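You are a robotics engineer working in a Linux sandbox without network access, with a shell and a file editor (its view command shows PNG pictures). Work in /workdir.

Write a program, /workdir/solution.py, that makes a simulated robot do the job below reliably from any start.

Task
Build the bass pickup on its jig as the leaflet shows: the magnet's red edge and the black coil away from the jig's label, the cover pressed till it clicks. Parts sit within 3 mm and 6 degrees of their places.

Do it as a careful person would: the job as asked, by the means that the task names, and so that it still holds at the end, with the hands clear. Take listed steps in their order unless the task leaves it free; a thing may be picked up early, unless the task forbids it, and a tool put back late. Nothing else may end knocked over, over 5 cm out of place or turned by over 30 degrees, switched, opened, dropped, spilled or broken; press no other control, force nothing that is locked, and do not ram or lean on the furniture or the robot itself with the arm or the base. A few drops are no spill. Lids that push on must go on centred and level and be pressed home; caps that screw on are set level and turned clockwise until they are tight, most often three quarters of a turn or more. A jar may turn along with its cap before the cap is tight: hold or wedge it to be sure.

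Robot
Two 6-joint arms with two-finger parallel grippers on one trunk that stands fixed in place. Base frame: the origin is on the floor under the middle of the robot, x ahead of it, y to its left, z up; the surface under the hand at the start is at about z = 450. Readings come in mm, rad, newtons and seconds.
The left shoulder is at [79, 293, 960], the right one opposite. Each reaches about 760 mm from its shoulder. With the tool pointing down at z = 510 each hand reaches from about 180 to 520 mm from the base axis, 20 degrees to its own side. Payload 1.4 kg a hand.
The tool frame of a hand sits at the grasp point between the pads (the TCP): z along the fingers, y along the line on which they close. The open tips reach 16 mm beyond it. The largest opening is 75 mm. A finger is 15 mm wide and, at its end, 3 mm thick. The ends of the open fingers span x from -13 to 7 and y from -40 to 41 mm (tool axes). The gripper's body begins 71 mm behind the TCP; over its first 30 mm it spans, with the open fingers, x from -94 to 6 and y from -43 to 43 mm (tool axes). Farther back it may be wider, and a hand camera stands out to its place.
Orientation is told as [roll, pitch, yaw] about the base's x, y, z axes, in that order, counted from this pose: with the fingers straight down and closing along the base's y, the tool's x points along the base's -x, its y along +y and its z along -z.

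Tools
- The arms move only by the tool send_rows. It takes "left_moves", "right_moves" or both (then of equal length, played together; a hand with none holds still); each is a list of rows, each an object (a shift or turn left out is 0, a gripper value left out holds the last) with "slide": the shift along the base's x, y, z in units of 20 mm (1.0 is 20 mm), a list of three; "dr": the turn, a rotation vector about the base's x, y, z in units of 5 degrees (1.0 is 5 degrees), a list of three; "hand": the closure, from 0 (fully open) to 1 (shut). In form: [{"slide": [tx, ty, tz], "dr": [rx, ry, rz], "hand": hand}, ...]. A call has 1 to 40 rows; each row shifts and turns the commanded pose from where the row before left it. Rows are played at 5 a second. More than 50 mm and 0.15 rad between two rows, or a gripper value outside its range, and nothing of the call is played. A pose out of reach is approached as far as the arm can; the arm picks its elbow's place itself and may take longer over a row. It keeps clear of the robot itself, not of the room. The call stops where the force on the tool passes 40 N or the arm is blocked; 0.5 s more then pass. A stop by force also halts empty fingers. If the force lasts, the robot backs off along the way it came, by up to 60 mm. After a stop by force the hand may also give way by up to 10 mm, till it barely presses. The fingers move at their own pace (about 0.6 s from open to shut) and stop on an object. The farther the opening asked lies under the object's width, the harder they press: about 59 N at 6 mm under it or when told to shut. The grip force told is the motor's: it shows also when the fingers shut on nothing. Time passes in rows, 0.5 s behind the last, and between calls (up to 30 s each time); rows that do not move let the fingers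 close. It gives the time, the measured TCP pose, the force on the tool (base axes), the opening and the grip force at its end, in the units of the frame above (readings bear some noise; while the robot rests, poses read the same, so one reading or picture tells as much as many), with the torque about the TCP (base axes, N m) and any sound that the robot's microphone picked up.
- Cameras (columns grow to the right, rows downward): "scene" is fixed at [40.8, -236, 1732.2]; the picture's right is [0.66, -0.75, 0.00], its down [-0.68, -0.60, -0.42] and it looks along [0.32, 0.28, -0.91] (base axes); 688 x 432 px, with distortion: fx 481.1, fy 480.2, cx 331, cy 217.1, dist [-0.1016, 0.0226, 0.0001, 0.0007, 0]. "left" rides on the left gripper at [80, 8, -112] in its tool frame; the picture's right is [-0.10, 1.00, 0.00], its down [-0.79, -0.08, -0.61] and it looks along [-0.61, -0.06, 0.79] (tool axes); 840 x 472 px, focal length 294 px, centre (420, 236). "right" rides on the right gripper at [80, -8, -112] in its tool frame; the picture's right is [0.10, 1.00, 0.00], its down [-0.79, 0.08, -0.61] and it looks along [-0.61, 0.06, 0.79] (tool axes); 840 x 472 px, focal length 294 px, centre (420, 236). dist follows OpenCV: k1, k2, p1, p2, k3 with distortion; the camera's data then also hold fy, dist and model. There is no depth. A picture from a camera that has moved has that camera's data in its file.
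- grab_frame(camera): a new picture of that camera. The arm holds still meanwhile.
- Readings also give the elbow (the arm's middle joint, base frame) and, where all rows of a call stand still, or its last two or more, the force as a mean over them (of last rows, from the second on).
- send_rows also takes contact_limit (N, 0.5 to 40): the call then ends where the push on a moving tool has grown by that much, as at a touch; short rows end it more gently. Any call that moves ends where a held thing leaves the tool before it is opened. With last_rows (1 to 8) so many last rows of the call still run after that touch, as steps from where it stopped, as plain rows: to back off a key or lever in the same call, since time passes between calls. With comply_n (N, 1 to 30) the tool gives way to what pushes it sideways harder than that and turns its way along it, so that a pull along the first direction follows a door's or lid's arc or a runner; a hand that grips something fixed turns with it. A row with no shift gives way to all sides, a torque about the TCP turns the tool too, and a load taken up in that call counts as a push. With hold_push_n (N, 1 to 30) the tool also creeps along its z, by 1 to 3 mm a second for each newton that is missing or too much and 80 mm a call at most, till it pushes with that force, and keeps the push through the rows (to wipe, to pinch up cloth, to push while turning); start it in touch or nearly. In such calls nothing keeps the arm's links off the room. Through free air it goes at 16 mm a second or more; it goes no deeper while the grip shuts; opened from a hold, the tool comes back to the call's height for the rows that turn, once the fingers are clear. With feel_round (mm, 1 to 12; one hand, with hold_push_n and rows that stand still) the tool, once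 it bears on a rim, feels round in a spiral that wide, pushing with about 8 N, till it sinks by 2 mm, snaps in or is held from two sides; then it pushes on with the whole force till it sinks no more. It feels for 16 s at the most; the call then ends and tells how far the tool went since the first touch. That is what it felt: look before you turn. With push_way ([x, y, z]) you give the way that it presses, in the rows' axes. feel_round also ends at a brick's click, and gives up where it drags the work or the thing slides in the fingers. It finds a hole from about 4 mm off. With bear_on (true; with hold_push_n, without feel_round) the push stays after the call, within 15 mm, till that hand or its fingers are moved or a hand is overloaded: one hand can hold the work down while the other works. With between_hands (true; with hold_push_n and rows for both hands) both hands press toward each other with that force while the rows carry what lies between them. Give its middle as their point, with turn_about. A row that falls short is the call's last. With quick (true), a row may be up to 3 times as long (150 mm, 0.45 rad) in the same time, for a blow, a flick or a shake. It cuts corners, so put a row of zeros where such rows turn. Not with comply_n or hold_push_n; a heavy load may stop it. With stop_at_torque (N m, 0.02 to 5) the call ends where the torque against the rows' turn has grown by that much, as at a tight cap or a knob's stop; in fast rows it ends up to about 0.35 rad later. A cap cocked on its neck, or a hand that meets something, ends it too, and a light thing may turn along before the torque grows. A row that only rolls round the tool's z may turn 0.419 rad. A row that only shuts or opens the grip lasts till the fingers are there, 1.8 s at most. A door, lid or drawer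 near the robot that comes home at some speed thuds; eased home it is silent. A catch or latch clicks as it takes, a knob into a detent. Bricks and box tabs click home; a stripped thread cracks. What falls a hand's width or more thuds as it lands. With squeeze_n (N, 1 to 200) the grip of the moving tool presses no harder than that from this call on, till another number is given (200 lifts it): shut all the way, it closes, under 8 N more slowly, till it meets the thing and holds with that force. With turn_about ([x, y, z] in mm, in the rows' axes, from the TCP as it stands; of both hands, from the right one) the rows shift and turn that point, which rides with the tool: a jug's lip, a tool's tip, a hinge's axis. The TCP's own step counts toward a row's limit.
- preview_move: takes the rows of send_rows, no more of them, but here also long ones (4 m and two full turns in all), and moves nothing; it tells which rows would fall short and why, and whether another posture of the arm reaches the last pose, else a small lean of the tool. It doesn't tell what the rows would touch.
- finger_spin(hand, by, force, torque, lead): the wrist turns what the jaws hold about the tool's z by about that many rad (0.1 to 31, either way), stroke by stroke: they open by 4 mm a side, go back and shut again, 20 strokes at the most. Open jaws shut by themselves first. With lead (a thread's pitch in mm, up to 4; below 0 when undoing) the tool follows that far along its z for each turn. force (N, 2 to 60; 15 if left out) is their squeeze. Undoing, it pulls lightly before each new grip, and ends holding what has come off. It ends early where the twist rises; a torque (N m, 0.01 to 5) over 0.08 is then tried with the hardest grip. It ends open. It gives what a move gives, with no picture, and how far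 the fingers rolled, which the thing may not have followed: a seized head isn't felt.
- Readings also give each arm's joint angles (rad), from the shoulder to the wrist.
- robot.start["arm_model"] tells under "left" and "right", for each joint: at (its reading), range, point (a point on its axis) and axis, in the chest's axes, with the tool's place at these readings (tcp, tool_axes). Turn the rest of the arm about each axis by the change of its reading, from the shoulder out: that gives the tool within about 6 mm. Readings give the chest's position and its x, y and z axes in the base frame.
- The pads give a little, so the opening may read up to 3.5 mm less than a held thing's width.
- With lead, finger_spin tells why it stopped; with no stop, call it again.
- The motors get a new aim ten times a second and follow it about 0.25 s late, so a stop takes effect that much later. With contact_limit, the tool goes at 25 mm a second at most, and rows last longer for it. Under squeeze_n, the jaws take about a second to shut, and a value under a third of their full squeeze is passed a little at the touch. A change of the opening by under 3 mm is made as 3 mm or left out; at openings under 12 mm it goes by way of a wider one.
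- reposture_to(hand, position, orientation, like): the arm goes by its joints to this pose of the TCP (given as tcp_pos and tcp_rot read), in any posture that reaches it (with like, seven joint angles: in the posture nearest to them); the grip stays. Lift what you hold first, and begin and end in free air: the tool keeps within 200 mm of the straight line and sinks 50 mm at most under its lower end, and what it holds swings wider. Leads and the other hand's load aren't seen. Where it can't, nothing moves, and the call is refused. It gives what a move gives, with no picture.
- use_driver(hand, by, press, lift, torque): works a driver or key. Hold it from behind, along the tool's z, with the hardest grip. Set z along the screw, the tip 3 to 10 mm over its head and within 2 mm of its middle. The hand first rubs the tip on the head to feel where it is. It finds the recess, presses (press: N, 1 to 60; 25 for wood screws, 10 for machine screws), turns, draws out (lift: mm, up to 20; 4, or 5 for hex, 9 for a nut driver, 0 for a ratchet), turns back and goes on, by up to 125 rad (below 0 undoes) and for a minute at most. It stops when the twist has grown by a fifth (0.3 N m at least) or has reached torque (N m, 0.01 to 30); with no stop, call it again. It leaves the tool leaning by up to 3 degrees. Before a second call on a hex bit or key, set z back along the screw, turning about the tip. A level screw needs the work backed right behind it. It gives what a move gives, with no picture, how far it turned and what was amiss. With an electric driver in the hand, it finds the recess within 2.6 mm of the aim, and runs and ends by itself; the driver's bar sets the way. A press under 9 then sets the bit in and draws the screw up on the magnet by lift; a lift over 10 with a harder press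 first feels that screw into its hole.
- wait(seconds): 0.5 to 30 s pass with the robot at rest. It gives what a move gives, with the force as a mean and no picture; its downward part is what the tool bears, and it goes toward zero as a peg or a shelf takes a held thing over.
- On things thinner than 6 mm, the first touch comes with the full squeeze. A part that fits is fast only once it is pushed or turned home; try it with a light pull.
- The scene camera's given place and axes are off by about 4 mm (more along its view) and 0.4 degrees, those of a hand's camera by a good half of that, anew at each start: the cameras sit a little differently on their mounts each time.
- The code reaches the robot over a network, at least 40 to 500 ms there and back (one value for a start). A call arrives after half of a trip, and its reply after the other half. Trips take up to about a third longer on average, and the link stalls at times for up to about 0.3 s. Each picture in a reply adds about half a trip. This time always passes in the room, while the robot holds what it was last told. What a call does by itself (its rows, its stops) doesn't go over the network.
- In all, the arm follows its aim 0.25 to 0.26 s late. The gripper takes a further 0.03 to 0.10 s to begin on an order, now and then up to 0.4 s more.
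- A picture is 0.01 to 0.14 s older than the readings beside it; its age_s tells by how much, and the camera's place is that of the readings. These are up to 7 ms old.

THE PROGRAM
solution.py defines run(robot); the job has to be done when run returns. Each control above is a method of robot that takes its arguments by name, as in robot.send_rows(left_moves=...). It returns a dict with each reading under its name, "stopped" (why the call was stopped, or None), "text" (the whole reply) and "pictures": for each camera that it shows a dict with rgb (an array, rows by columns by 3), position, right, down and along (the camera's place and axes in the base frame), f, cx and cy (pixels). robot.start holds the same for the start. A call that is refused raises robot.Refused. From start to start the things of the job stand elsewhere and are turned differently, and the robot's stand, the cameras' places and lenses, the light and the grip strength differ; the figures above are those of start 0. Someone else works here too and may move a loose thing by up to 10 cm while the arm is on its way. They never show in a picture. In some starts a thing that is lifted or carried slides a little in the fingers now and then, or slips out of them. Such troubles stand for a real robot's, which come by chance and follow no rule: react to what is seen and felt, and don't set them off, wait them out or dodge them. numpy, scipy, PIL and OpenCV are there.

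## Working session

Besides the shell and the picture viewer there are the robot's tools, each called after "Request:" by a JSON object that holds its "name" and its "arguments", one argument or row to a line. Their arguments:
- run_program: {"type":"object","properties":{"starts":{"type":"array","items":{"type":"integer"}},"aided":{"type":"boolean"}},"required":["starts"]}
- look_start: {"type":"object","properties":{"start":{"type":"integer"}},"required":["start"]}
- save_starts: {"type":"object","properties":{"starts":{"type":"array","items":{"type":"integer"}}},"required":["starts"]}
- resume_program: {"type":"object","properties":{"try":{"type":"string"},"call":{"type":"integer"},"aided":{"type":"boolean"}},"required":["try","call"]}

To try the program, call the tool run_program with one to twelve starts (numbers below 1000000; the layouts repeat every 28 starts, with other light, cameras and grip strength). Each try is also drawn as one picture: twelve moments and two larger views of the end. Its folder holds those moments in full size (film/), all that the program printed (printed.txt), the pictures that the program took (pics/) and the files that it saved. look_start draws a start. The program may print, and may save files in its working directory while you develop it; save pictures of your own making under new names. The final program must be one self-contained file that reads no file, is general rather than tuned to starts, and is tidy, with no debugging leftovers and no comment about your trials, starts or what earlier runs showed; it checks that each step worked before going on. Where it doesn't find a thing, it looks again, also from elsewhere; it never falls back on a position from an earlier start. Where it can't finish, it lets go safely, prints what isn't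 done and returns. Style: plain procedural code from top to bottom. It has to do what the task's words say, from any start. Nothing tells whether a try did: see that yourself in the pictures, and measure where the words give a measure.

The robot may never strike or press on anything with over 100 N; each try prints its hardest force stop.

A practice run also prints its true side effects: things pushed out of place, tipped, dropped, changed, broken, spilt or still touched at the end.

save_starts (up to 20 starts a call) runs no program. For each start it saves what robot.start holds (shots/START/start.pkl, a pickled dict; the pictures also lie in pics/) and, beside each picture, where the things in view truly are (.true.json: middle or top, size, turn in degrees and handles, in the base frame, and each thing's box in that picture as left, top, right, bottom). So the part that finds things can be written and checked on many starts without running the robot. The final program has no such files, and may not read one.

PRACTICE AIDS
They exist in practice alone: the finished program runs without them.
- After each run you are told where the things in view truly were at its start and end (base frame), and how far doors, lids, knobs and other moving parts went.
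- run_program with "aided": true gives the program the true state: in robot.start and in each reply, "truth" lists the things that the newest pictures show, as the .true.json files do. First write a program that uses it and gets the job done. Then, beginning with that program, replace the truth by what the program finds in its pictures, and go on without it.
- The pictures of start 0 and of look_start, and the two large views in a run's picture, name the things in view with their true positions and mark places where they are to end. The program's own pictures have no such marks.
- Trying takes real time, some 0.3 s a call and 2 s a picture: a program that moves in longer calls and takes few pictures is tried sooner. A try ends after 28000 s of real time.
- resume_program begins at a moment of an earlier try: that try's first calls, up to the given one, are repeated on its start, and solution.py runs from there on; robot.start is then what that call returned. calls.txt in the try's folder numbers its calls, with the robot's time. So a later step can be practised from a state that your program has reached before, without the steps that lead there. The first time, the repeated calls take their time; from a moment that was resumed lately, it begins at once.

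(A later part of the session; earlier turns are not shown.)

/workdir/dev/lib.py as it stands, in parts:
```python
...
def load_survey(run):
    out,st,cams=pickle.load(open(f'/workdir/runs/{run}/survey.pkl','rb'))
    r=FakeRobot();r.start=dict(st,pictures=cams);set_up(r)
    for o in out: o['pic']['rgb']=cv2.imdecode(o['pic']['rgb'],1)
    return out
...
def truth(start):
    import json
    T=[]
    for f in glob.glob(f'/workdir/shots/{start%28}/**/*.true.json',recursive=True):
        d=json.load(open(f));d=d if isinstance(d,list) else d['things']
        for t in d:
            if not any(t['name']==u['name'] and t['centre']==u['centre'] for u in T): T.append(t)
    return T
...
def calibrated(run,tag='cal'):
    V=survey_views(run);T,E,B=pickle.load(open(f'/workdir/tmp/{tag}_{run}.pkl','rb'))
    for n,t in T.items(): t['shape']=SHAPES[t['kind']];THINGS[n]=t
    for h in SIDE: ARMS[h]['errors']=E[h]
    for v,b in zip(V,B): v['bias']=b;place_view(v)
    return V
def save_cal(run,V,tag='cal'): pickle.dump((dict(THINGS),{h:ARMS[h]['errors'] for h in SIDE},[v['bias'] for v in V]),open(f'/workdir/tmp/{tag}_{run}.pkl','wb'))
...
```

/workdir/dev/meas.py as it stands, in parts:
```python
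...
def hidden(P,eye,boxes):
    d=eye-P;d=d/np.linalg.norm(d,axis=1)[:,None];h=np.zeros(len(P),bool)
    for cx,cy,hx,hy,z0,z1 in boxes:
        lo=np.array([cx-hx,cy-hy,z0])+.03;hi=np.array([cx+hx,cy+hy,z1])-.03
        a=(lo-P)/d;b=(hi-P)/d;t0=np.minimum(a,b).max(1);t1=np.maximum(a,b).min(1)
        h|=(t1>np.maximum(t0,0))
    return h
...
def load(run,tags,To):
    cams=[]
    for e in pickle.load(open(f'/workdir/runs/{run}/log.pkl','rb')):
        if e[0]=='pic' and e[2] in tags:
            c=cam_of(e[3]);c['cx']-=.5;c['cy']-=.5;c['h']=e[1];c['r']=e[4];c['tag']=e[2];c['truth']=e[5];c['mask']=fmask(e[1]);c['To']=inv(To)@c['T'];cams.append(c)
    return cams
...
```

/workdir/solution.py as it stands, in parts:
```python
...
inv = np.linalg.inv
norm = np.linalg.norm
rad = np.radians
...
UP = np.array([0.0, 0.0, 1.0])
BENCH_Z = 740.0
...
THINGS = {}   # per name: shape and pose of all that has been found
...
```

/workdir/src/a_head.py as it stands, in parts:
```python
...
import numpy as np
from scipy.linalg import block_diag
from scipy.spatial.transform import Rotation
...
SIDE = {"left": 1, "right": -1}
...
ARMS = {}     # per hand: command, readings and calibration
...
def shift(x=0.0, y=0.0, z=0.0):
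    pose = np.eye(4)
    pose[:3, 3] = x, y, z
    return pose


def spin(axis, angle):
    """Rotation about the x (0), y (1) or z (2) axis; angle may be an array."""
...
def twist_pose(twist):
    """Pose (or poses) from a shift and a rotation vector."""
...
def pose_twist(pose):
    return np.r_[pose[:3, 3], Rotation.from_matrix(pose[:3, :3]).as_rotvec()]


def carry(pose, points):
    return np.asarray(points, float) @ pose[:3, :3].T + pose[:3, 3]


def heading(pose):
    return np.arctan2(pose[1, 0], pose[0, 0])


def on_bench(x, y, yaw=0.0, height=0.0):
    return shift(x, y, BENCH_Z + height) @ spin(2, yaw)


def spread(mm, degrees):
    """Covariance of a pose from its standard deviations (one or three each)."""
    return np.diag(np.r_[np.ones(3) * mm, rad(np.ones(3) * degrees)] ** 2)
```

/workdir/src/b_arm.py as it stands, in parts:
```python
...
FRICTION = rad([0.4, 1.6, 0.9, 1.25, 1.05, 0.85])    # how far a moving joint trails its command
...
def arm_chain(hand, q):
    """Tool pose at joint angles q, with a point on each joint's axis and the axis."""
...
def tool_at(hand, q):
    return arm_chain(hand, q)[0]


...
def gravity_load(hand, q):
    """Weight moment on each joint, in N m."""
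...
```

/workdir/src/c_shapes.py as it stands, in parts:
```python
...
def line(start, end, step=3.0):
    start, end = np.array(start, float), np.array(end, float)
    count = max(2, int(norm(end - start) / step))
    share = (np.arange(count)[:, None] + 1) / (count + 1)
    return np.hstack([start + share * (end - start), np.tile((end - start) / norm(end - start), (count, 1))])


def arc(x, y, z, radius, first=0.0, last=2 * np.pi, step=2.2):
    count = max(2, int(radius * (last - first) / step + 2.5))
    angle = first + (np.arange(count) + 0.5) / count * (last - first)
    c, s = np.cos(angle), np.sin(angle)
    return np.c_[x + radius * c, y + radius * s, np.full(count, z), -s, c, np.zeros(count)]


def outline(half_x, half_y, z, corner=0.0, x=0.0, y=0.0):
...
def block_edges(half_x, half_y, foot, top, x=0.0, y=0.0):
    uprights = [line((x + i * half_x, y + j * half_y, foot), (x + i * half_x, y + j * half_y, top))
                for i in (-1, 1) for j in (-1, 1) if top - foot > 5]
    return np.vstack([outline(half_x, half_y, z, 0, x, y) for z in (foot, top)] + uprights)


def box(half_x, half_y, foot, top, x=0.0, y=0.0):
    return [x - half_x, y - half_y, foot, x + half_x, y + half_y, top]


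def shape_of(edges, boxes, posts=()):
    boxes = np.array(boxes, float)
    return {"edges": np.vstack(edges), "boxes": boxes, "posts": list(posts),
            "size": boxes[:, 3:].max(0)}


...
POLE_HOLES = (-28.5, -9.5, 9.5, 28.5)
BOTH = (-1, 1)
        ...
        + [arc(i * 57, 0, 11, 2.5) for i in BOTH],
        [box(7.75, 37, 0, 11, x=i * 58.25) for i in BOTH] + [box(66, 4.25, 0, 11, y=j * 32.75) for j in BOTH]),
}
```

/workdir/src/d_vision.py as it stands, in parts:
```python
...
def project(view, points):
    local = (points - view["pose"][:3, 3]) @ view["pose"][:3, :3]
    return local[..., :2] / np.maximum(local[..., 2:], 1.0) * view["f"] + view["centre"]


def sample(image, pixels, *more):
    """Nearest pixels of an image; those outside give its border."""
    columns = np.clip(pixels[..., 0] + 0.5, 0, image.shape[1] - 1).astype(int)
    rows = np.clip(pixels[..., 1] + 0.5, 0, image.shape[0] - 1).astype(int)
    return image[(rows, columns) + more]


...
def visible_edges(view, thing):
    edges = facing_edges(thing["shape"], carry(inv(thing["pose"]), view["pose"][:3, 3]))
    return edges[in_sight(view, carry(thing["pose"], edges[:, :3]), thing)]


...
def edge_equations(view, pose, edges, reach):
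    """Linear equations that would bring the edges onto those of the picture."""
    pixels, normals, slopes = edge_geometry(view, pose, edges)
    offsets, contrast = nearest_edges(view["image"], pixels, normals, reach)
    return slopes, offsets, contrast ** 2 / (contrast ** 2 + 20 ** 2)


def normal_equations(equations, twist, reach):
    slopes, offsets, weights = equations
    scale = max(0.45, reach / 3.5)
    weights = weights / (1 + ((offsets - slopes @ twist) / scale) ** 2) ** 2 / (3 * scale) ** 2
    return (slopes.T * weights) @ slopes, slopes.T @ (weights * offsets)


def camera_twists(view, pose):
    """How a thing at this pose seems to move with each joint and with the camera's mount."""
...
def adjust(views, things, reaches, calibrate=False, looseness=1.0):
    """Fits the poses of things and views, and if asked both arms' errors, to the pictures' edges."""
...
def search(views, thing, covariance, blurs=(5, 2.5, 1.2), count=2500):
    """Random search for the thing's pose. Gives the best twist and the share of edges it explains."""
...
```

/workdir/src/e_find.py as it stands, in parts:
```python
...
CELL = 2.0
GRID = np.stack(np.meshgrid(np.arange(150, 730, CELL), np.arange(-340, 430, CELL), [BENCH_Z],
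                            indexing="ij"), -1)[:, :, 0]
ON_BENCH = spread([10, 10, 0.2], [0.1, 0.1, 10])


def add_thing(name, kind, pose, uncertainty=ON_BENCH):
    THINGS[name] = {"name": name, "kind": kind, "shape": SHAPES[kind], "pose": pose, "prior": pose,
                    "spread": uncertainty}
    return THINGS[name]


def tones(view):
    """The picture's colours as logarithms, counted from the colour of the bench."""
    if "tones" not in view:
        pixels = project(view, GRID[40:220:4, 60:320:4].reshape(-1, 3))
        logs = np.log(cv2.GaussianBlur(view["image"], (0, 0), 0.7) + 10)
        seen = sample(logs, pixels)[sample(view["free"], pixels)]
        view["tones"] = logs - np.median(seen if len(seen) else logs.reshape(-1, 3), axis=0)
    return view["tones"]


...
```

View /workdir/tmp/a.png

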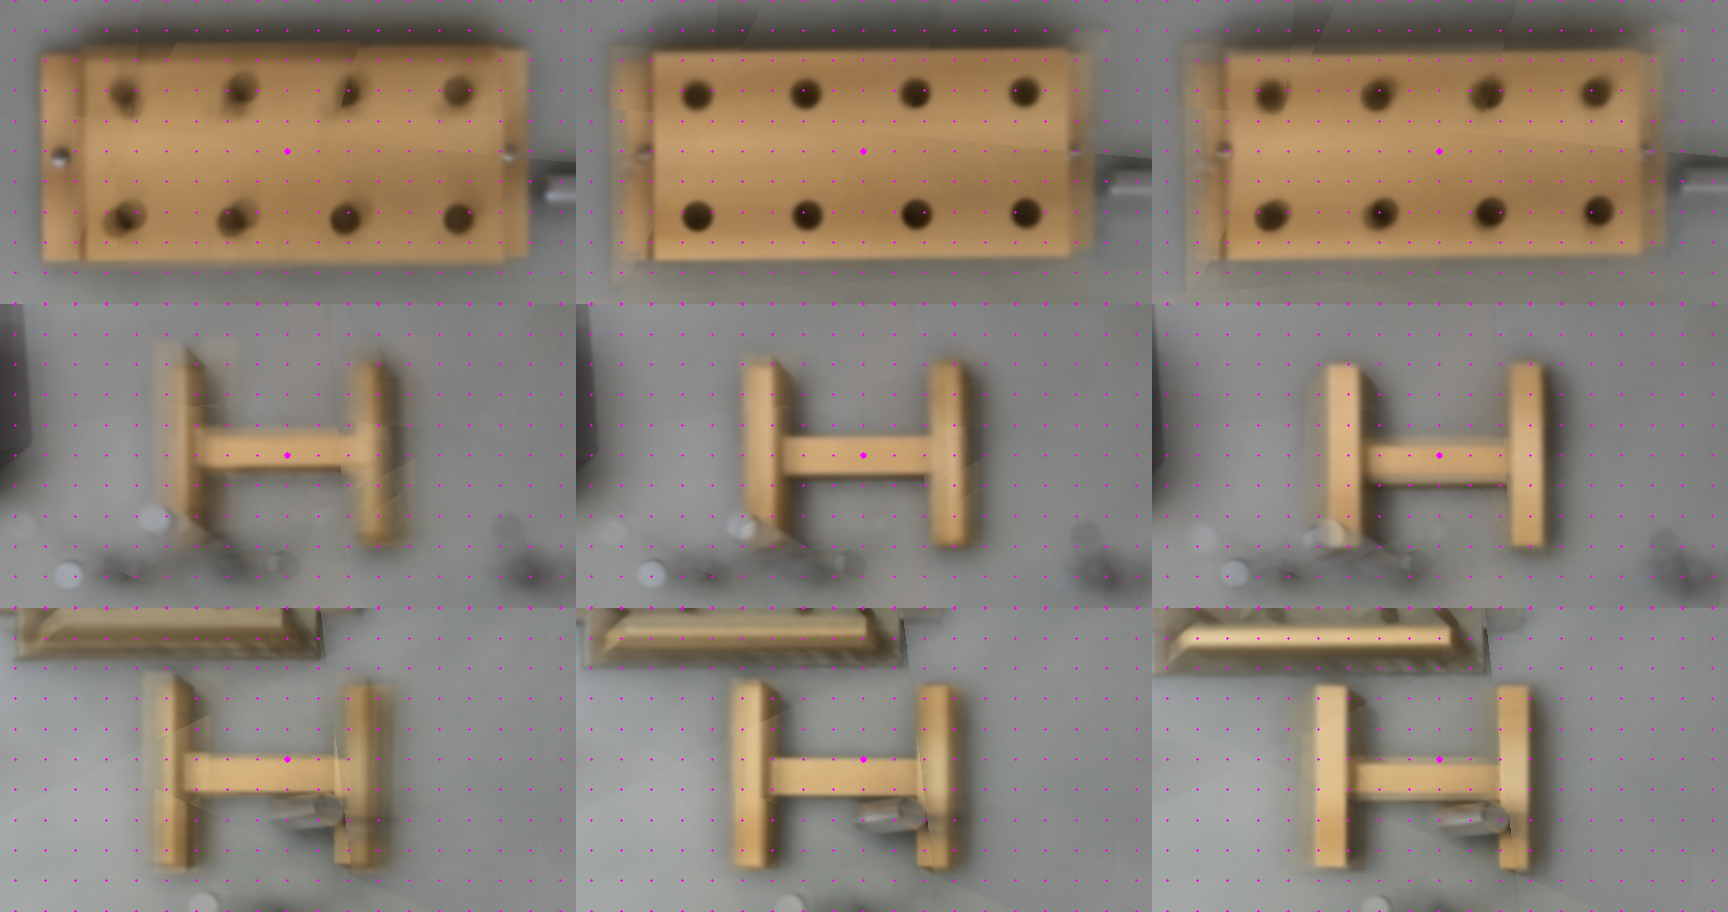

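```bash
cd /workdir && python - <<'E'
s=open('src/c_shapes.py').read()
s=s.replace("""[box(7.75, 37, 0, 11, x=i * 58.25) for i in BOTH] + [box(66, 4.25, 0, 11, y=j * 32.75) for j in BOTH]),
}""","""[box(7.75, 37, 0, 11, x=i * 58.25) for i in BOTH] + [box(66, 4.25, 0, 11, y=j * 32.75) for j in BOTH]),
    "rack": shape_of(
        [outline(68, 34, 12), outline(80, 34, 0)] + [line((i * 80, -34, 4), (i * 80, 34, 4)) for i in BOTH]
        + [arc(x, j * 20, 12, 5.1) for x in (-54, -18, 18, 54) for j in BOTH],
        [box(68, 34, 0, 12), box(80, 34, 0, 4)]),
    "rest": shape_of(
        [block_edges(5, 30, 0, 8, x=i * 30) for i in BOTH] + [outline(25, 6, 4)],
        [box(5, 30, 0, 8, x=i * 30) for i in BOTH] + [box(26, 6, 0, 4)]),
}""")
open('src/c_shapes.py','w').write(s)
s=open('src/e_find.py').read()
s=s.replace('''ON_BENCH = spread([10, 10, 0.2], [0.1, 0.1, 10])
''','''ON_BENCH = spread([10, 10, 0.2], [0.1, 0.1, 10])
PROPPED = spread(10, 10)

CREAM, BLACK, WOOD, RED = (0.55, 0.5, 0.3), (-0.9, -0.9, -0.85), (0.4, 0.15, -0.25), (0.3, -1.0, -1.0)
COIL_HOLES = [(4, 4, x, 0, BLACK) for x in POLE_HOLES]
LOOKS = {   # kind of shape, heights of the face that is looked for, its patches (half sizes, middle, tone)
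    "rack": ("rack", (12,), [(76, 34, 0, 0, WOOD)]
             + [(4, 4, x, j * 20, BLACK) for x in (-54, -18, 18, 54) for j in BOTH]),
    "cover": ("cover", (23,), [(50, 28, 0, 0, BLACK)]),
    "ring": ("ring", (11,), [(66, 37, 0, 0, CREAM), (50, 28, 0, 0, (0, 0, 0))]),
    "cream coil": ("coil", (12,), [(44, 11, 0, 0, CREAM)] + COIL_HOLES),
    "black coil": ("coil", (12,), [(44, 11, 0, 0, BLACK)]),
    "magnet": ("magnet", (8,), [(36, 6.5, 0, 0, BLACK), (36, 2.5, 0, 4.5, RED)]),
    "plate": ("plate", (11, 15, 19), [(50, 28, 0, 0, (-0.1, -0.1, -0.1))]
              + [(44, 3, 0, j * 21, WOOD) for j in BOTH]),
    "rest": ("rest", (7,), [(5, 30, i * 30, 0, WOOD) for i in BOTH] + [(25, 6, 0, 0, WOOD)]),
}
''')
s+='''

def footprint(thing, margin, cells=GRID):
    """Which cells lie under the thing."""
    local = carry(inv(thing["pose"]), cells + (thing["pose"][2, 3] - BENCH_Z) * UP)[..., None, :2]
    boxes = thing["shape"]["boxes"]
    return ((local > boxes[:, :2] - margin) & (local < boxes[:, 3:5] + margin)).all(-1).any(-1)


def bench_mosaic(views, height):
    """The tones at this height over the bench as seen from above, the nearer views counting more."""
    total, weights = 0, 1e-6
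    for view in views:
        pixels = project(view, GRID + height * UP).astype(np.float32)
        weight = sample(view["free"], pixels) * (200 / norm(GRID - view["pose"][:3, 3], axis=2)) ** 4
        total = total + weight[..., None] * cv2.remap(tones(view), pixels[..., 0], pixels[..., 1], cv2.INTER_LINEAR)
        weights = weights + weight
    mosaic = total / weights[..., None]
    bench = cv2.medianBlur(np.clip(mosaic * 200 + 128, 0, 255).astype(np.uint8), 101)
    return ((mosaic - (bench - 128.0) / 200) * (weights > 0.005)[..., None]).astype(np.float32)


def likely_places(mosaic, patches):
    """The places and turns at which the patches match the mosaic best, with their scores."""
    half = np.abs(np.array([patch[:4] for patch in patches])).reshape(-1, 2, 2).sum(1).max(0) + 7
    cells = int(norm(half) / CELL) + 1
    offsets = CELL * np.stack(np.mgrid[-cells:cells + 1, -cells:cells + 1], -1)
    energy = (mosaic ** 2).sum(2)
    best, turns = np.zeros(energy.shape), np.zeros(energy.shape)
    for turn in rad(np.arange(0, 360 if patches[-1][4] == RED else 180, 5)):
        local = offsets @ spin(2, turn)[:2, :2]
        template = np.zeros(local.shape[:2] + (3,), np.float32)
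        for half_x, half_y, x, y, tone in patches:
            share = np.clip(([half_x, half_y] - abs(local - [x, y])) / CELL + 0.5, 0, 1).prod(2)[..., None]
            template += share * (tone - template)
        match = sum(cv2.filter2D(mosaic[..., k], -1, template[..., k]) for k in range(3))
        near = cv2.filter2D(energy, -1, (abs(local) < half).all(2).astype(np.float32))
        own = (template ** 2).sum()
        score = match / np.sqrt(own * (np.maximum(near, 0) + 0.15 * own))
        turns[score > best] = turn
        best = np.maximum(best, score)
    peaks = np.argwhere((best == cv2.dilate(best, np.ones((11, 11)))) & (best > 0.35))
    return [(best[i, j], *GRID[i, j, :2], turns[i, j]) for i, j in peaks]


def best_views(views, thing, count):
    """The views that show most of the thing, and from nearest."""
    worth = [len(visible_edges(view, thing)) / norm(view["pose"][:3, 3] - thing["pose"][:3, 3]) ** 2
             for view in views]
    return [views[k] for k in np.argsort(worth)[::-1][:count] if worth[k] > 0]


def find_part(name, views):
    """Looks for a large thing by its colours, then checks and refines it by its edges."""
    kind, heights, patches = LOOKS[name]
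    THINGS.pop(name, None)
    taken = np.any([footprint(thing, 3) for thing in THINGS.values() if thing["kind"] != "pole"], axis=0)
    places = [place + (height - heights[0],) for height in heights
              for place in likely_places(bench_mosaic(views, height) * ~taken[..., None], patches)]
    results = []
    for match, x, y, turn, lift in sorted(places, reverse=True)[:3]:
        for uncertainty, range_, cost in ((ON_BENCH, spread([3, 3, 0.2], [0.1, 0.1, 3]), 0.0),
                                          (PROPPED, spread([3, 3, 4], [4, 4, 3]), 0.06)):
            if match > max(places)[0] - 0.15:
                thing = add_thing(name, kind, on_bench(x, y, turn, lift * (cost > 0)), uncertainty)
                twist, score = search(best_views(views, thing, 5), thing, range_, (3, 1.5), 1200)
                results.append((score + 0.5 * match - cost, score, thing["pose"] @ twist_pose(twist), uncertainty))
                del THINGS[name]
    if not results or max(result[1] for result in results) < 0.35:
        return False
    _, score, pose, uncertainty = max(results, key=lambda result: result[0])
    thing = add_thing(name, kind, pose, uncertainty)
    thing["score"] = score, max(places)[0], sorted(places)[-2:][0][0]
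    return True
'''
open('src/e_find.py','w').write(s)
E
cat >> dev/lib.py <<'E'
TN={'base plate':'plate','bar magnet':'magnet','black coil':'black coil','cream coil':'cream coil','mounting ring':'ring','pickup cover':'cover'}
def centre(t): return carry(t['pose'],[0,0,{'plate':9.5}.get(t['kind'],t['shape']['size'][2]/2)])
def tilt(t): return np.degrees(np.arccos(t['pose'][2,2]))
E
cat > tmp/t.py <<'E'
import sys;sys.path.insert(0,'dev')
from lib import *
print([(n,t['name'],t['tilt']) for n in range(28) for t in truth(n) if t.get('tilt',0)>0 and t['name']!='base plate'])
for run in ['010_start0','011_start1','011_start16','011_start21','011_start12']:
    V=calibrated(run);t0=time.time();T={TN[t['name']]:t for t in truth(int(run.split('start')[1])) if t['name'] in TN}
    for n in LOOKS: find_part(n,V)
    t1=time.time();adjust(V,list(THINGS.values()),(4,3,2,2),calibrate=True)
    print(run,round(t1-t0),round(time.time()-t1),np.degrees(np.std([v['bias'] for v in V],0)))
    for n,t in THINGS.items():
        print('  ',n,np.array(t.get('score',0)),round(tilt(t),1),(centre(t)-T[n]['centre'],round((np.degrees(heading(t['pose']))-T[n]['yaw']+90)%180-90,1),T[n]['tilt']) if n in T else centre(t))
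    save_cal(run,V,'parts')
E
python tmp/t.py
```

```text
[(1, 'pole piece', 90), (16, 'pole piece', 90), (21, 'pole piece', 64)]
010_start0 63 3 [0.05 0.06 0.04 0.07 0.14 0.08]
   jig 0 0.1 [419.74 -21.91 747.63]
   rack [0.75 0.7  0.6 ] 0.1 [438.3  144.36 745.72]
   cover [0.78 0.8  0.79] 0.1 (array([3.41, 7.55, 0.45]), np.float64(2.0), 0)
   ring [0.8  0.73 0.52] 0.1 (array([-4.01, 18.15,  0.08]), np.float64(2.4), 0)
   cream coil [0.68 0.76 0.62] 0.1 (array([-4.15,  9.72, -0.08]), np.float64(2.4), 0)
   black coil [0.75 0.87 0.82] 0.1 (array([ 2.13, 10.78, -0.24]), np.float64(2.3), 0)
   magnet [0.79 0.86 0.74] 0.1 (array([ 3.79, 18.58, -0.19]), np.float64(1.7), 0)
   plate [0.72 0.64 0.62] 5.3 (array([-9.27,  7.71, -0.42]), np.float64(2.5), 5)
   rest [0.78 0.44 0.44] 0.0 [286.    63.37 743.69]
011_start1 61 3 [0.06 0.07 0.06 0.06 0.18 0.1 ]
   jig 0 0.1 [419.73 -32.69 747.62]
   rack [0.7  0.73 0.62] 0.0 [442.45 133.04 745.67]
   cover [0.73 0.83 0.8 ] 0.0 (array([-2.98,  0.91,  0.79]), np.float64(0.6), 0)
   ring [0.76 0.72 0.55] 0.1 (array([-4.07,  4.67, -0.17]), np.float64(0.7), 0)
   cream coil [0.62 0.75 0.63] 0.1 (array([-0.51,  4.76, -0.35]), np.float64(1.2), 0)
   black coil [0.75 0.85 0.81] 0.1 (array([-1.91,  1.69,  0.01]), np.float64(0.7), 0)
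   magnet [0.75 0.85 0.76] 0.0 (array([-1.46,  3.82, -0.7 ]), np.float64(0.9), 0)
   plate [0.66 0.68 0.61] 0.0 (array([-7.21,  2.21,  0.36]), np.float64(0.8), 0)
   rest [0.76 0.49 0.43] 0.1 [288.17  55.9  743.96]
011_start16 60 3 [0.05 0.09 0.11 0.08 0.14 0.08]
   jig 0 0.1 [428.22 -16.27 747.62]
   rack [0.72 0.71 0.6 ] 0.0 [444.31 150.28 745.65]
   cover [0.68 0.81 0.79] 0.1 (array([ 9.7 , 11.45,  0.66]), np.float64(2.6), 0)
   ring [0.76 0.74 0.59] 0.2 (array([ 2.69, 25.32,  0.26]), np.float64(3.0), 0)
   cream coil [0.66 0.79 0.65] 0.1 (array([15.24, 18.8 , -0.02]), np.float64(2.7), 0)
   black coil [0.7  0.81 0.8 ] 0.1 (array([15.59, 13.87,  0.11]), np.float64(3.0), 0)
   magnet [0.76 0.78 0.77] 0.1 (array([ 5.12, 30.54, -0.4 ]), np.float64(3.4), 0)
   plate [0.75 0.51 0.49] 0.2 (array([-0.42, 12.7 ,  0.33]), np.float64(2.9), 0)
011_start21 61 3 [0.05 0.05 0.05 0.04 0.12 0.06]
   jig 0 0.1 [466.39 -36.38 747.65]
   rack [0.76 0.72 0.63] 0.1 [491.43 129.16 745.66]
   cover [0.74 0.85 0.84] 0.1 (array([-7.27, -0.78,  0.66]), np.float64(0.4), 0)
   ring [0.82 0.77 0.51] 0.2 (array([-6.76, -1.33,  0.22]), np.float64(0.3), 0)
   cream coil [0.65 0.78 0.65] 0.1 (array([-6.4 , -1.15, -0.06]), np.float64(-0.5), 0)
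   black coil [0.67 0.88 0.82] 0.1 (array([-6.22, -1.76, -0.27]), np.float64(-0.4), 0)
   magnet [0.8  0.86 0.75] 0.1 (array([-6.35, -1.23, -0.62]), np.float64(0.2), 0)
   plate [0.35 0.5  0.5 ] 0.0 (array([-49.07,  -0.64,   0.57]), np.float64(0.3), 0)
   rest [0.79 0.46 0.35] 0.1 [336.13  54.11 743.76]
011_start12 62 3 [0.06 0.05 0.05 0.05 0.15 0.08]
   jig 0 0.1 [477.16  54.15 747.63]
   rack [0.78 0.7  0.61] 0.1 [506.02 218.65 745.87]
   cover [0.77 0.87 0.77] 0.1 (array([ 0.58, -7.77,  0.64]), np.float64(-1.0), 0)
   ring [0.78 0.75 0.61] 0.1 (array([  2.07, -14.47,   0.33]), np.float64(-1.9), 0)
   cream coil [0.69 0.71 0.58] 0.1 (array([ -0.04, -10.97,  -0.07]), np.float64(-0.9), 0)
   black coil [0.67 0.82 0.77] 0.2 (array([ -1.46, -15.7 ,  -0.18]), np.float64(-1.1), 0)
   magnet [0.85 0.81 0.75] 0.1 (array([  3.36, -12.1 ,  -0.34]), np.float64(-1.6), 0)
   plate [0.77 0.66 0.63] 6.0 (array([ 5.21, -7.96,  0.07]), np.float64(-1.5), 6)
```

```bash
cd /workdir && python - <<'E'
s=open('src/e_find.py').read()
a=s.index('def bench_mosaic');b=s.index('def likely_places')
s=s[:a]+'''def from_above(view, image, height):
    """An image of the view, laid onto the cells at this height over the bench."""
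    lens = np.array([[view["f"], 0, view["centre"][0]], [0, view["f"], view["centre"][1]], [0, 0, 1]])
    cells = np.c_[[0, CELL, 0, 0], [CELL, 0, 0, 0], np.r_[GRID[0, 0] + height * UP, 1]]
    return cv2.warpPerspective(image, lens @ inv(view["pose"])[:3] @ cells, GRID.shape[1::-1],
                               flags=cv2.INTER_LINEAR | cv2.WARP_INVERSE_MAP)


def view_weights(view, height):
    """How much the view tells about each cell: the nearer the more, and nothing where it is hidden."""
    x, y, z = view["pose"][:3, 3]
    away = (GRID[:, :1, 0] - x) ** 2 + (GRID[:1, :, 1] - y) ** 2 + (z - BENCH_Z) ** 2
    ahead = (GRID - view["pose"][:3, 3]) @ view["pose"][:3, 2] > 0
    return (from_above(view, view["free"].astype(np.uint8), height) * ahead * (200 ** 2 / away) ** 2).astype(np.float32)


def bench_mosaic(views, height):
    """The tones at this height over the bench, counted from those of the surroundings."""
    total, weights = 0, 1e-6
    for view in views:
        weight = view_weights(view, height)[..., None]
        total, weights = total + weight * from_above(view, tones(view), height), weights + weight
    mosaic = total / weights
    bench = cv2.medianBlur(np.clip(mosaic * 200 + 128, 0, 255).astype(np.uint8), 101)
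    return ((mosaic - (bench - 128.0) / 200) * (weights > 0.005)).astype(np.float32)


'''+s[b:]
s=s.replace('''    energy = (mosaic ** 2).sum(2)
''','''    colour_only = 0.75 * (patches[0][4] == WOOD)
    mosaic = mosaic - colour_only * mosaic.mean(2, keepdims=True)
    energy = (mosaic ** 2).sum(2)
''').replace('''        match = sum(''','''        template -= colour_only * template.mean(2, keepdims=True)
        match = sum(''').replace('''[(50, 28, 0, 0, (-0.1, -0.1, -0.1))]
              + [(44, 3, 0, j * 21, WOOD) for j in BOTH]),''','''[(44, 3, 0, j * 21, WOOD) for j in BOTH]),''').replace("reverse=True)[:3]","reverse=True)[:4]")
open('src/e_find.py','w').write(s)
E
cat > tmp/t.py <<'E'
import sys;sys.path.insert(0,'dev')
from lib import *
import cProfile,pstats
for run in ['011_start21']:
    V=calibrated(run);t0=time.time()
    pr=cProfile.Profile();pr.enable()
    for n in LOOKS: find_part(n,V)
    pr.disable();pstats.Stats(pr).sort_stats('tottime').print_stats(8)
    adjust(V,list(THINGS.values()),(4,3,2,2),calibrate=True)
    for n,t in THINGS.items():
        print('  ',n,np.array(t.get('score',0)),round(tilt(t),1),centre(t))
    save_cal(run,V,'parts')
E
python tmp/t.py
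```

```text
         642255 function calls in 64.212 seconds

   Ordered by: internal time
   List reduced from 180 to 8 due to restriction <8>

   ncalls  tottime  percall  cumtime  percall filename:lineno(function)
     1584   44.583    0.028   44.583    0.028 {filter2D}
     1440    5.101    0.004   12.988    0.009 /workdir/src/d_vision.py:215(edge_support)
     1440    4.695    0.003    6.843    0.005 /workdir/src/d_vision.py:192(edge_map)
      106    1.402    0.013    1.402    0.013 {GaussianBlur}
    29226    1.352    0.000    1.352    0.000 {method 'reduce' of 'numpy.ufunc' objects}
      560    0.810    0.001    0.810    0.001 {warpPerspective}
       10    0.690    0.069   45.816    4.582 /workdir/src/e_find.py:107(likely_places)
      280    0.674    0.002    1.034    0.004 /workdir/src/e_find.py:88(view_weights)


   jig 0 0.1 [466.4  -36.29 747.67]
   rack [0.76 0.83 0.71] 0.0 [491.4  129.23 745.68]
   cover [0.74 0.85 0.84] 0.1 [ 338.76 -152.71  751.71]
   ring [0.82 0.77 0.51] 0.2 [556.21 -59.24 745.3 ]
   cream coil [0.65 0.78 0.65] 0.0 [ 492.64 -198.06  745.96]
   black coil [0.66 0.88 0.82] 0.2 [ 578.77 -188.64  745.79]
   magnet [0.8  0.86 0.76] 0.1 [ 434.7  -161.19  743.35]
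   plate [0.79 0.47 0.46] 0.0 [269.92  20.44 749.51]
   rest [0.8  0.74 0.55] 0.0 [336.13  54.16 743.8 ]
```

```bash
cd /workdir && python - <<'E'
s=open('src/e_find.py').read()
s=s.replace("np.arange(150, 730, CELL), np.arange(-340, 430, CELL)","np.arange(150, 726, CELL), np.arange(-340, 428, CELL)")
a=s.index('def likely_places');b=s.index('def best_views')
s=s[:a]+'''def likely_places(mosaic, patches):
    """The places and turns at which the patches match the mosaic best, with their scores."""
    half = np.abs(np.array([patch[:4] for patch in patches])).reshape(-1, 2, 2).sum(1).max(0) + 7
    cells = int(norm(half) / CELL) + 1
    offsets = CELL * np.stack(np.mgrid[-cells:cells + 1, -cells:cells + 1], -1)
    colour_only = 0.75 * (patches[0][4] == WOOD)
    mosaic = mosaic - colour_only * mosaic.mean(2, keepdims=True)
    size = mosaic.shape[:2]
    spectrum = fft.rfft2(np.roll(np.dstack([mosaic, (mosaic ** 2).sum(2)]), (cells, cells), (0, 1)).transpose(2, 0, 1))
    best, turns = np.zeros(size), np.zeros(size)
    for turn in rad(np.arange(0, 360 if patches[-1][4] == RED else 180, 5)):
        local = offsets @ spin(2, turn)[:2, :2]
        template = np.zeros((4,) + local.shape[:2], np.float32)
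        for half_x, half_y, x, y, tone in patches:
            share = np.clip(([half_x, half_y] - abs(local - [x, y])) / CELL + 0.5, 0, 1).prod(2)
            template[:3] += share * (np.reshape(tone, (3, 1, 1)) - template[:3])
        template -= colour_only * template[:3].mean(0)
        template[3] = (abs(local) < half).all(2)
        product = spectrum * fft.rfft2(template, size).conj()
        match, energy, own = fft.irfft2(product[:3].sum(0)), fft.irfft2(product[3]), (template[:3] ** 2).sum()
        score = match / np.sqrt(own * (np.maximum(energy, 0) + 0.15 * own))
        turns[score > best] = turn
        best = np.maximum(best, score)
    peaks = np.argwhere((best == cv2.dilate(best, np.ones((11, 11)))) & (best > 0.35))
    return [(best[i, j], *GRID[i, j, :2], turns[i, j]) for i, j in peaks]


'''+s[b:]
open('src/e_find.py','w').write(s)
E
sed -i 's/^from scipy.linalg import block_diag/from scipy import fft\nfrom scipy.linalg import block_diag/' src/a_head.py
cat > tmp/t.py <<'E'
import sys;sys.path.insert(0,'dev')
from lib import *
D={}
for run in ['010_start0','011_start1','011_start16','011_start21','011_start12']:
    V=calibrated(run);t0=time.time();T={TN[t['name']]:t for t in truth(int(run.split('start')[1])) if t['name'] in TN}
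    for n in LOOKS: find_part(n,V)
    print(run,time.time()-t0,{n:np.array(t['score']) for n,t in THINGS.items() if n!='jig'})
    adjust(V,list(THINGS.values()),(4,3,2,2),calibrate=True);save_cal(run,V,'parts')
    adjust(V,list(THINGS.values()),(3,2,2,1.5),looseness=10)
    A=np.array([centre(THINGS[n])[:2] for n in T]);B=np.array([T[n]['centre'][:2] for n in T])
    a,b=A-A.mean(0),B-B.mean(0);th=np.arctan2((a[:,0]*b[:,1]-a[:,1]*b[:,0]).sum(),(a*b).sum())
    G=shift(*B.mean(0))@spin(2,th)@shift(*-A.mean(0));print('  scale',norm(a)/norm(b),'res',(carry(G,np.c_[A,0*A[:,0]])[:,:2]-B).ravel())
    L=[]
    for v in V:
        H=np.eye(6)*1e-6
        for t in THINGS.values():
            e=visible_edges(v,t)
            if len(e)>12: m=camera_twists(v,t['pose'])[1];H+=m.T@normal_equations(edge_equations(v,t['pose'],e,1.5),np.zeros(6),1.5)[0]@m
        L.append((v['hand'],v['q'],G@v['pose'],H))
    out=pickle.load(open(f'runs/{run}/survey.pkl','rb'))[0]
    D[run]=([l+(o['cmd'],) for l,o in zip(L,out)],{h:(ARMS[h]['root'],ARMS[h]['mount']) for h in SIDE})
pickle.dump(D,open('tmp/poses.pkl','wb'))
E
python tmp/t.py
cat > tmp/t4.py <<'E'
import sys;sys.path.insert(0,'dev')
from lib import *
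import lib
from scipy.optimize import least_squares
D=pickle.load(open('tmp/poses.pkl','rb'))
PR=dict(off=rad([2]*6),sag=rad([1e-6,.2,.3,1.2,1.5,1.5]),mount=np.r_[2.5,2.5,2.5,rad([.3]*3)],root=np.array([8.]*3),tilt=rad([.5,.5]),link=np.array([2.,2,2,2]),gain=np.array([.01]*6),play=rad([.1]*6),gs=rad([.1]*6))
def fit(use,show=False):
    R=[];cost=0;P=[]
    for run,(L,M) in D.items():
      for h in SIDE:
        S=[l for l in L if l[0]==h];root,mount=M[h];ARMS[h]={'root':root};G=[gravity_load(h,l[1]) for l in S]
        W=[]
        for l in S:
            T,pt,ax=arm_chain(h,l[1]);C=inv(T@mount);pt=carry(C,pt);ax=ax@C[:3,:3].T;J=np.c_[np.cross(pt,ax),ax].T
            W.append(np.linalg.cholesky(inv(inv(l[3])*2+J@J.T*rad(.06)**2)).T)
        sd=np.concatenate([PR[k] for k in use])
        def f(x,raw=False):
            p={k:0*v for k,v in PR.items()};i=0
            for k in use: p[k]=x[i:i+len(PR[k])]*PR[k];i+=len(PR[k])
            ARMS[h]['root']=root@twist_pose(np.r_[p['root'],p['tilt'],0])
            lib.SHOULDER_OUT,lib.UPPER_ARM,lib.FOREARM,lib.WRIST_LINK=20+p['link'][0],264+p['link'][1],(245+p['link'][2],60),74+p['link'][3]
            r=[pose_twist(inv(l[2])@tool_at(h,l[1]+p['off']+p['sag']*g+p['gain']*(l[1]-[0,.7,1.4,1,1.57,0])+p['play']*(l[4]-l[1])/FRICTION+p['gs']*np.tanh(g/.02))@mount@twist_pose(p['mount'])) for l,g in zip(S,G)]
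            if raw: return np.array(r),p
            return np.concatenate([w@a for w,a in zip(W,r)]+[x])
        s=least_squares(f,np.zeros(len(sd)),loss='soft_l1',f_scale=2,max_nfev=8);cost+=s.cost+.5*np.linalg.slogdet(s.jac.T@s.jac)[1]
        r,p=f(s.x,True);R.append(r);P.append(p)
    R=np.vstack(R)*[1,1,1,57.3,57.3,57.3];print(use,round(cost),np.median(abs(R),0)*1.48)
    if show:
        for k in use: print(k);print(np.array([p[k]*(1 if k in('root','link','mount') else 100 if k=='gain' else 57.3) for p in P]))
if __name__=='__main__':
  B=['off','sag','mount','root']
  fit(B[:3]);fit(B)
  for k in('tilt','link','gain','play','gs'): fit(B+[k])
E
python tmp/t4.py
```

```text
010_start0 18.698373556137085 {'rack': array([0.75, 0.83, 0.55]), 'cover': array([0.78, 0.79, 0.77]), 'ring': array([0.8 , 0.73, 0.51]), 'cream coil': array([0.68, 0.76, 0.62]), 'black coil': array([0.75, 0.87, 0.77]), 'magnet': array([0.79, 0.86, 0.74]), 'plate': array([0.72, 0.57, 0.57]), 'rest': array([0.79, 0.66, 0.45])}
  scale 1.0015969203813284 res [ 0.    0.33  0.44  0.05  0.02 -0.62 -0.82  0.17  0.39 -0.1  -0.03  0.16]
011_start1 17.901849508285522 {'rack': array([0.7 , 0.82, 0.56]), 'cover': array([0.73, 0.83, 0.73]), 'ring': array([0.75, 0.72, 0.5 ]), 'cream coil': array([0.61, 0.75, 0.63]), 'black coil': array([0.75, 0.85, 0.77]), 'magnet': array([0.82, 0.85, 0.78]), 'plate': array([0.66, 0.55, 0.48]), 'rest': array([0.77, 0.74, 0.52])}
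  scale 1.001748874025331 res [-0.15  0.38  0.21 -0.41  0.23 -0.03  0.34 -0.35  0.04  0.18 -0.66  0.23]
011_start16 16.040773153305054 {'rack': array([0.72, 0.81, 0.6 ]), 'cover': array([0.68, 0.81, 0.8 ]), 'ring': array([0.76, 0.74, 0.51]), 'cream coil': array([0.66, 0.79, 0.65]), 'black coil': array([0.7 , 0.81, 0.79]), 'magnet': array([0.76, 0.78, 0.77]), 'plate': array([0.75, 0.66, 0.66]), 'rest': array([0.33, 0.48, 0.47])}
  scale 1.0004907154806464 res [-0.06  0.32 -0.65  0.03  0.12 -0.23  0.49 -0.64  0.31  0.08 -0.22  0.44]
011_start21 16.248135566711426 {'rack': array([0.76, 0.83, 0.73]), 'cover': array([0.73, 0.85, 0.71]), 'ring': array([0.82, 0.77, 0.51]), 'cream coil': array([0.65, 0.78, 0.65]), 'black coil': array([0.66, 0.88, 0.78]), 'magnet': array([0.79, 0.86, 0.75]), 'plate': array([0.8 , 0.47, 0.46]), 'rest': array([0.8 , 0.74, 0.55])}
  scale 1.0025813131607566 res [-0.56  0.31  0.37 -0.06  0.5  -0.43  0.4   0.05 -0.12 -0.1  -0.59  0.24]
011_start12 16.60869002342224 {'rack': array([0.79, 0.81, 0.68]), 'cover': array([0.77, 0.87, 0.77]), 'ring': array([0.78, 0.75, 0.51]), 'cream coil': array([0.69, 0.71, 0.58]), 'black coil': array([0.66, 0.82, 0.77]), 'magnet': array([0.85, 0.81, 0.73]), 'plate': array([0.78, 0.73, 0.72]), 'rest': array([0.41, 0.52, 0.52])}
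  scale 0.9998489044349487 res [ 0.12  0.12 -0.43  0.14  0.18 -0.34  0.35  0.39 -0.32 -0.26  0.1  -0.05]
['off', 'sag', 'mount'] 2607 [1.71 1.57 0.91 0.23 0.19 0.16]
['off', 'sag', 'mount', 'root'] 1252 [0.69 0.71 0.49 0.17 0.14 0.14]
['off', 'sag', 'mount', 'root', 'tilt'] 1031 [0.5  0.49 0.44 0.11 0.09 0.08]
['off', 'sag', 'mount', 'root', 'link'] 1258 [0.66 0.67 0.52 0.16 0.17 0.12]
['off', 'sag', 'mount', 'root', 'gain'] 1297 [0.68 0.64 0.55 0.17 0.14 0.13]
['off', 'sag', 'mount', 'root', 'play'] 1258 [0.67 0.74 0.49 0.17 0.15 0.13]
['off', 'sag', 'mount', 'root', 'gs'] 1258 [0.66 0.75 0.45 0.19 0.16 0.13]
```

```bash
cd /workdir && cat > tmp/t5.py <<'E'
exec(open('tmp/t4.py').read().split("if __name__")[0])
B=['off','sag','mount','root','tilt']
for k in('link','gain','play','gs'): fit(B+[k])
fit(B+['play','gs'],True)
E
python tmp/t5.py
```

```text
['off', 'sag', 'mount', 'root', 'tilt', 'link'] 1007 [0.43 0.56 0.51 0.09 0.1  0.08]
['off', 'sag', 'mount', 'root', 'tilt', 'gain'] 1042 [0.41 0.48 0.4  0.09 0.08 0.08]
['off', 'sag', 'mount', 'root', 'tilt', 'play'] 1047 [0.54 0.51 0.46 0.1  0.09 0.08]
['off', 'sag', 'mount', 'root', 'tilt', 'gs'] 1036 [0.47 0.53 0.41 0.1  0.09 0.08]
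['off', 'sag', 'mount', 'root', 'tilt', 'play', 'gs'] 1004 [0.47 0.48 0.4  0.1  0.09 0.07]
off
[[ 0.32  0.65  0.09  3.08 -0.01  2.04]
 [ 0.15 -0.54  0.23 -1.69 -0.39 -3.18]
 [ 0.09 -0.09 -0.27  1.47 -1.18  0.88]
 [-0.31  1.03  0.79 -0.8  -0.87 -1.52]
 [-0.58 -0.42 -0.7   3.77  1.83 -0.68]
 [ 0.24 -0.78 -0.53 -3.    1.32 -2.58]
 [-0.12  0.04 -0.12  1.51  0.66 -2.43]
 [-0.63 -0.25  0.66  1.54 -1.83 -0.58]
 [-0.64 -0.64 -0.13 -1.99  2.16 -2.59]
 [ 0.53  0.29  0.32  0.48  1.03  0.37]]
sag
[[ 0.   -0.01  0.08  0.56  0.39 -0.  ]
 [-0.    0.07  0.04  0.45  0.6  -0.  ]
 [-0.    0.06  0.11  0.57  1.04  0.  ]
 [-0.    0.06 -0.07  0.46  0.69 -0.01]
 [ 0.    0.08  0.1   0.73  0.98 -0.01]
 [-0.    0.15 -0.14  0.15  0.6   0.  ]
 [ 0.    0.05  0.08  0.48  0.78 -0.03]
 [ 0.    0.07 -0.1   0.36  0.9   0.  ]
 [ 0.    0.05 -0.01  0.09  0.07 -0.  ]
 [-0.    0.05  0.09  0.26  1.54 -0.05]]
mount
[[-0.04  2.33  2.52 -0.   -0.   -0.  ]
 [ 0.45 -1.93 -4.54 -0.   -0.   -0.  ]
 [ 0.41 -1.76 -4.17 -0.    0.    0.  ]
 [-2.42 -0.09 -0.24  0.    0.    0.  ]
 [ 0.88 -0.5   0.92  0.01 -0.   -0.  ]
 [-0.37 -3.37 -3.05  0.    0.    0.  ]
 [ 1.61 -0.52 -1.43  0.   -0.   -0.  ]
 [-1.77 -0.46  1.49 -0.    0.    0.  ]
 [ 0.49 -0.88  0.24  0.    0.   -0.  ]
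 [ 0.66 -0.4   1.55  0.01  0.    0.  ]]
root
[[ 15.16  -1.06  -1.6 ]
 [ -5.64   1.69   1.1 ]
 [  7.51   2.81  -0.05]
 [ -0.38   0.19   2.81]
 [ 13.29   0.29  -7.83]
 [-19.39   2.53  -3.64]
 [  6.15   1.45  -1.31]
 [  6.98  -0.41  -2.33]
 [-10.14  -0.58  -4.93]
 [  4.94  -1.15  -0.41]]
tilt
[[ 0.11 -0.5 ]
 [-0.3  -0.51]
 [ 0.1  -0.62]
 [-0.19 -1.58]
 [ 0.03 -0.85]
 [ 0.06 -0.69]
 [ 0.01 -0.68]
 [-0.18 -0.83]
 [ 0.04 -0.09]
 [-0.13 -1.26]]
play
[[-0.04  0.    0.02  0.   -0.   -0.  ]
 [ 0.   -0.    0.01 -0.   -0.01 -0.01]
 [ 0.01 -0.   -0.    0.02  0.   -0.01]
 [-0.    0.    0.03  0.09 -0.02  0.01]
 [-0.01 -0.01  0.03 -0.   -0.    0.01]
 [-0.05 -0.01 -0.09 -0.09 -0.04  0.  ]
 [ 0.01  0.01  0.01 -0.02 -0.14 -0.07]
 [-0.05  0.02  0.03  0.01  0.03  0.05]
 [-0.    0.   -0.    0.    0.   -0.  ]
 [ 0.01 -0.    0.01 -0.01  0.    0.02]]
gs
[[-0.    0.    0.    0.03  0.02 -0.  ]
 [-0.   -0.    0.    0.02  0.04 -0.  ]
 [ 0.   -0.   -0.    0.04  0.05  0.  ]
 [-0.    0.    0.    0.06  0.04 -0.  ]
 [-0.   -0.   -0.    0.04  0.04 -0.  ]
 [ 0.   -0.   -0.   -0.01  0.02  0.  ]
 [-0.    0.   -0.    0.05  0.04 -0.01]
 [ 0.   -0.    0.    0.08  0.03  0.  ]
 [-0.   -0.   -0.    0.    0.01 -0.  ]
 [ 0.    0.    0.    0.09 -0.01 -0.01]]
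```

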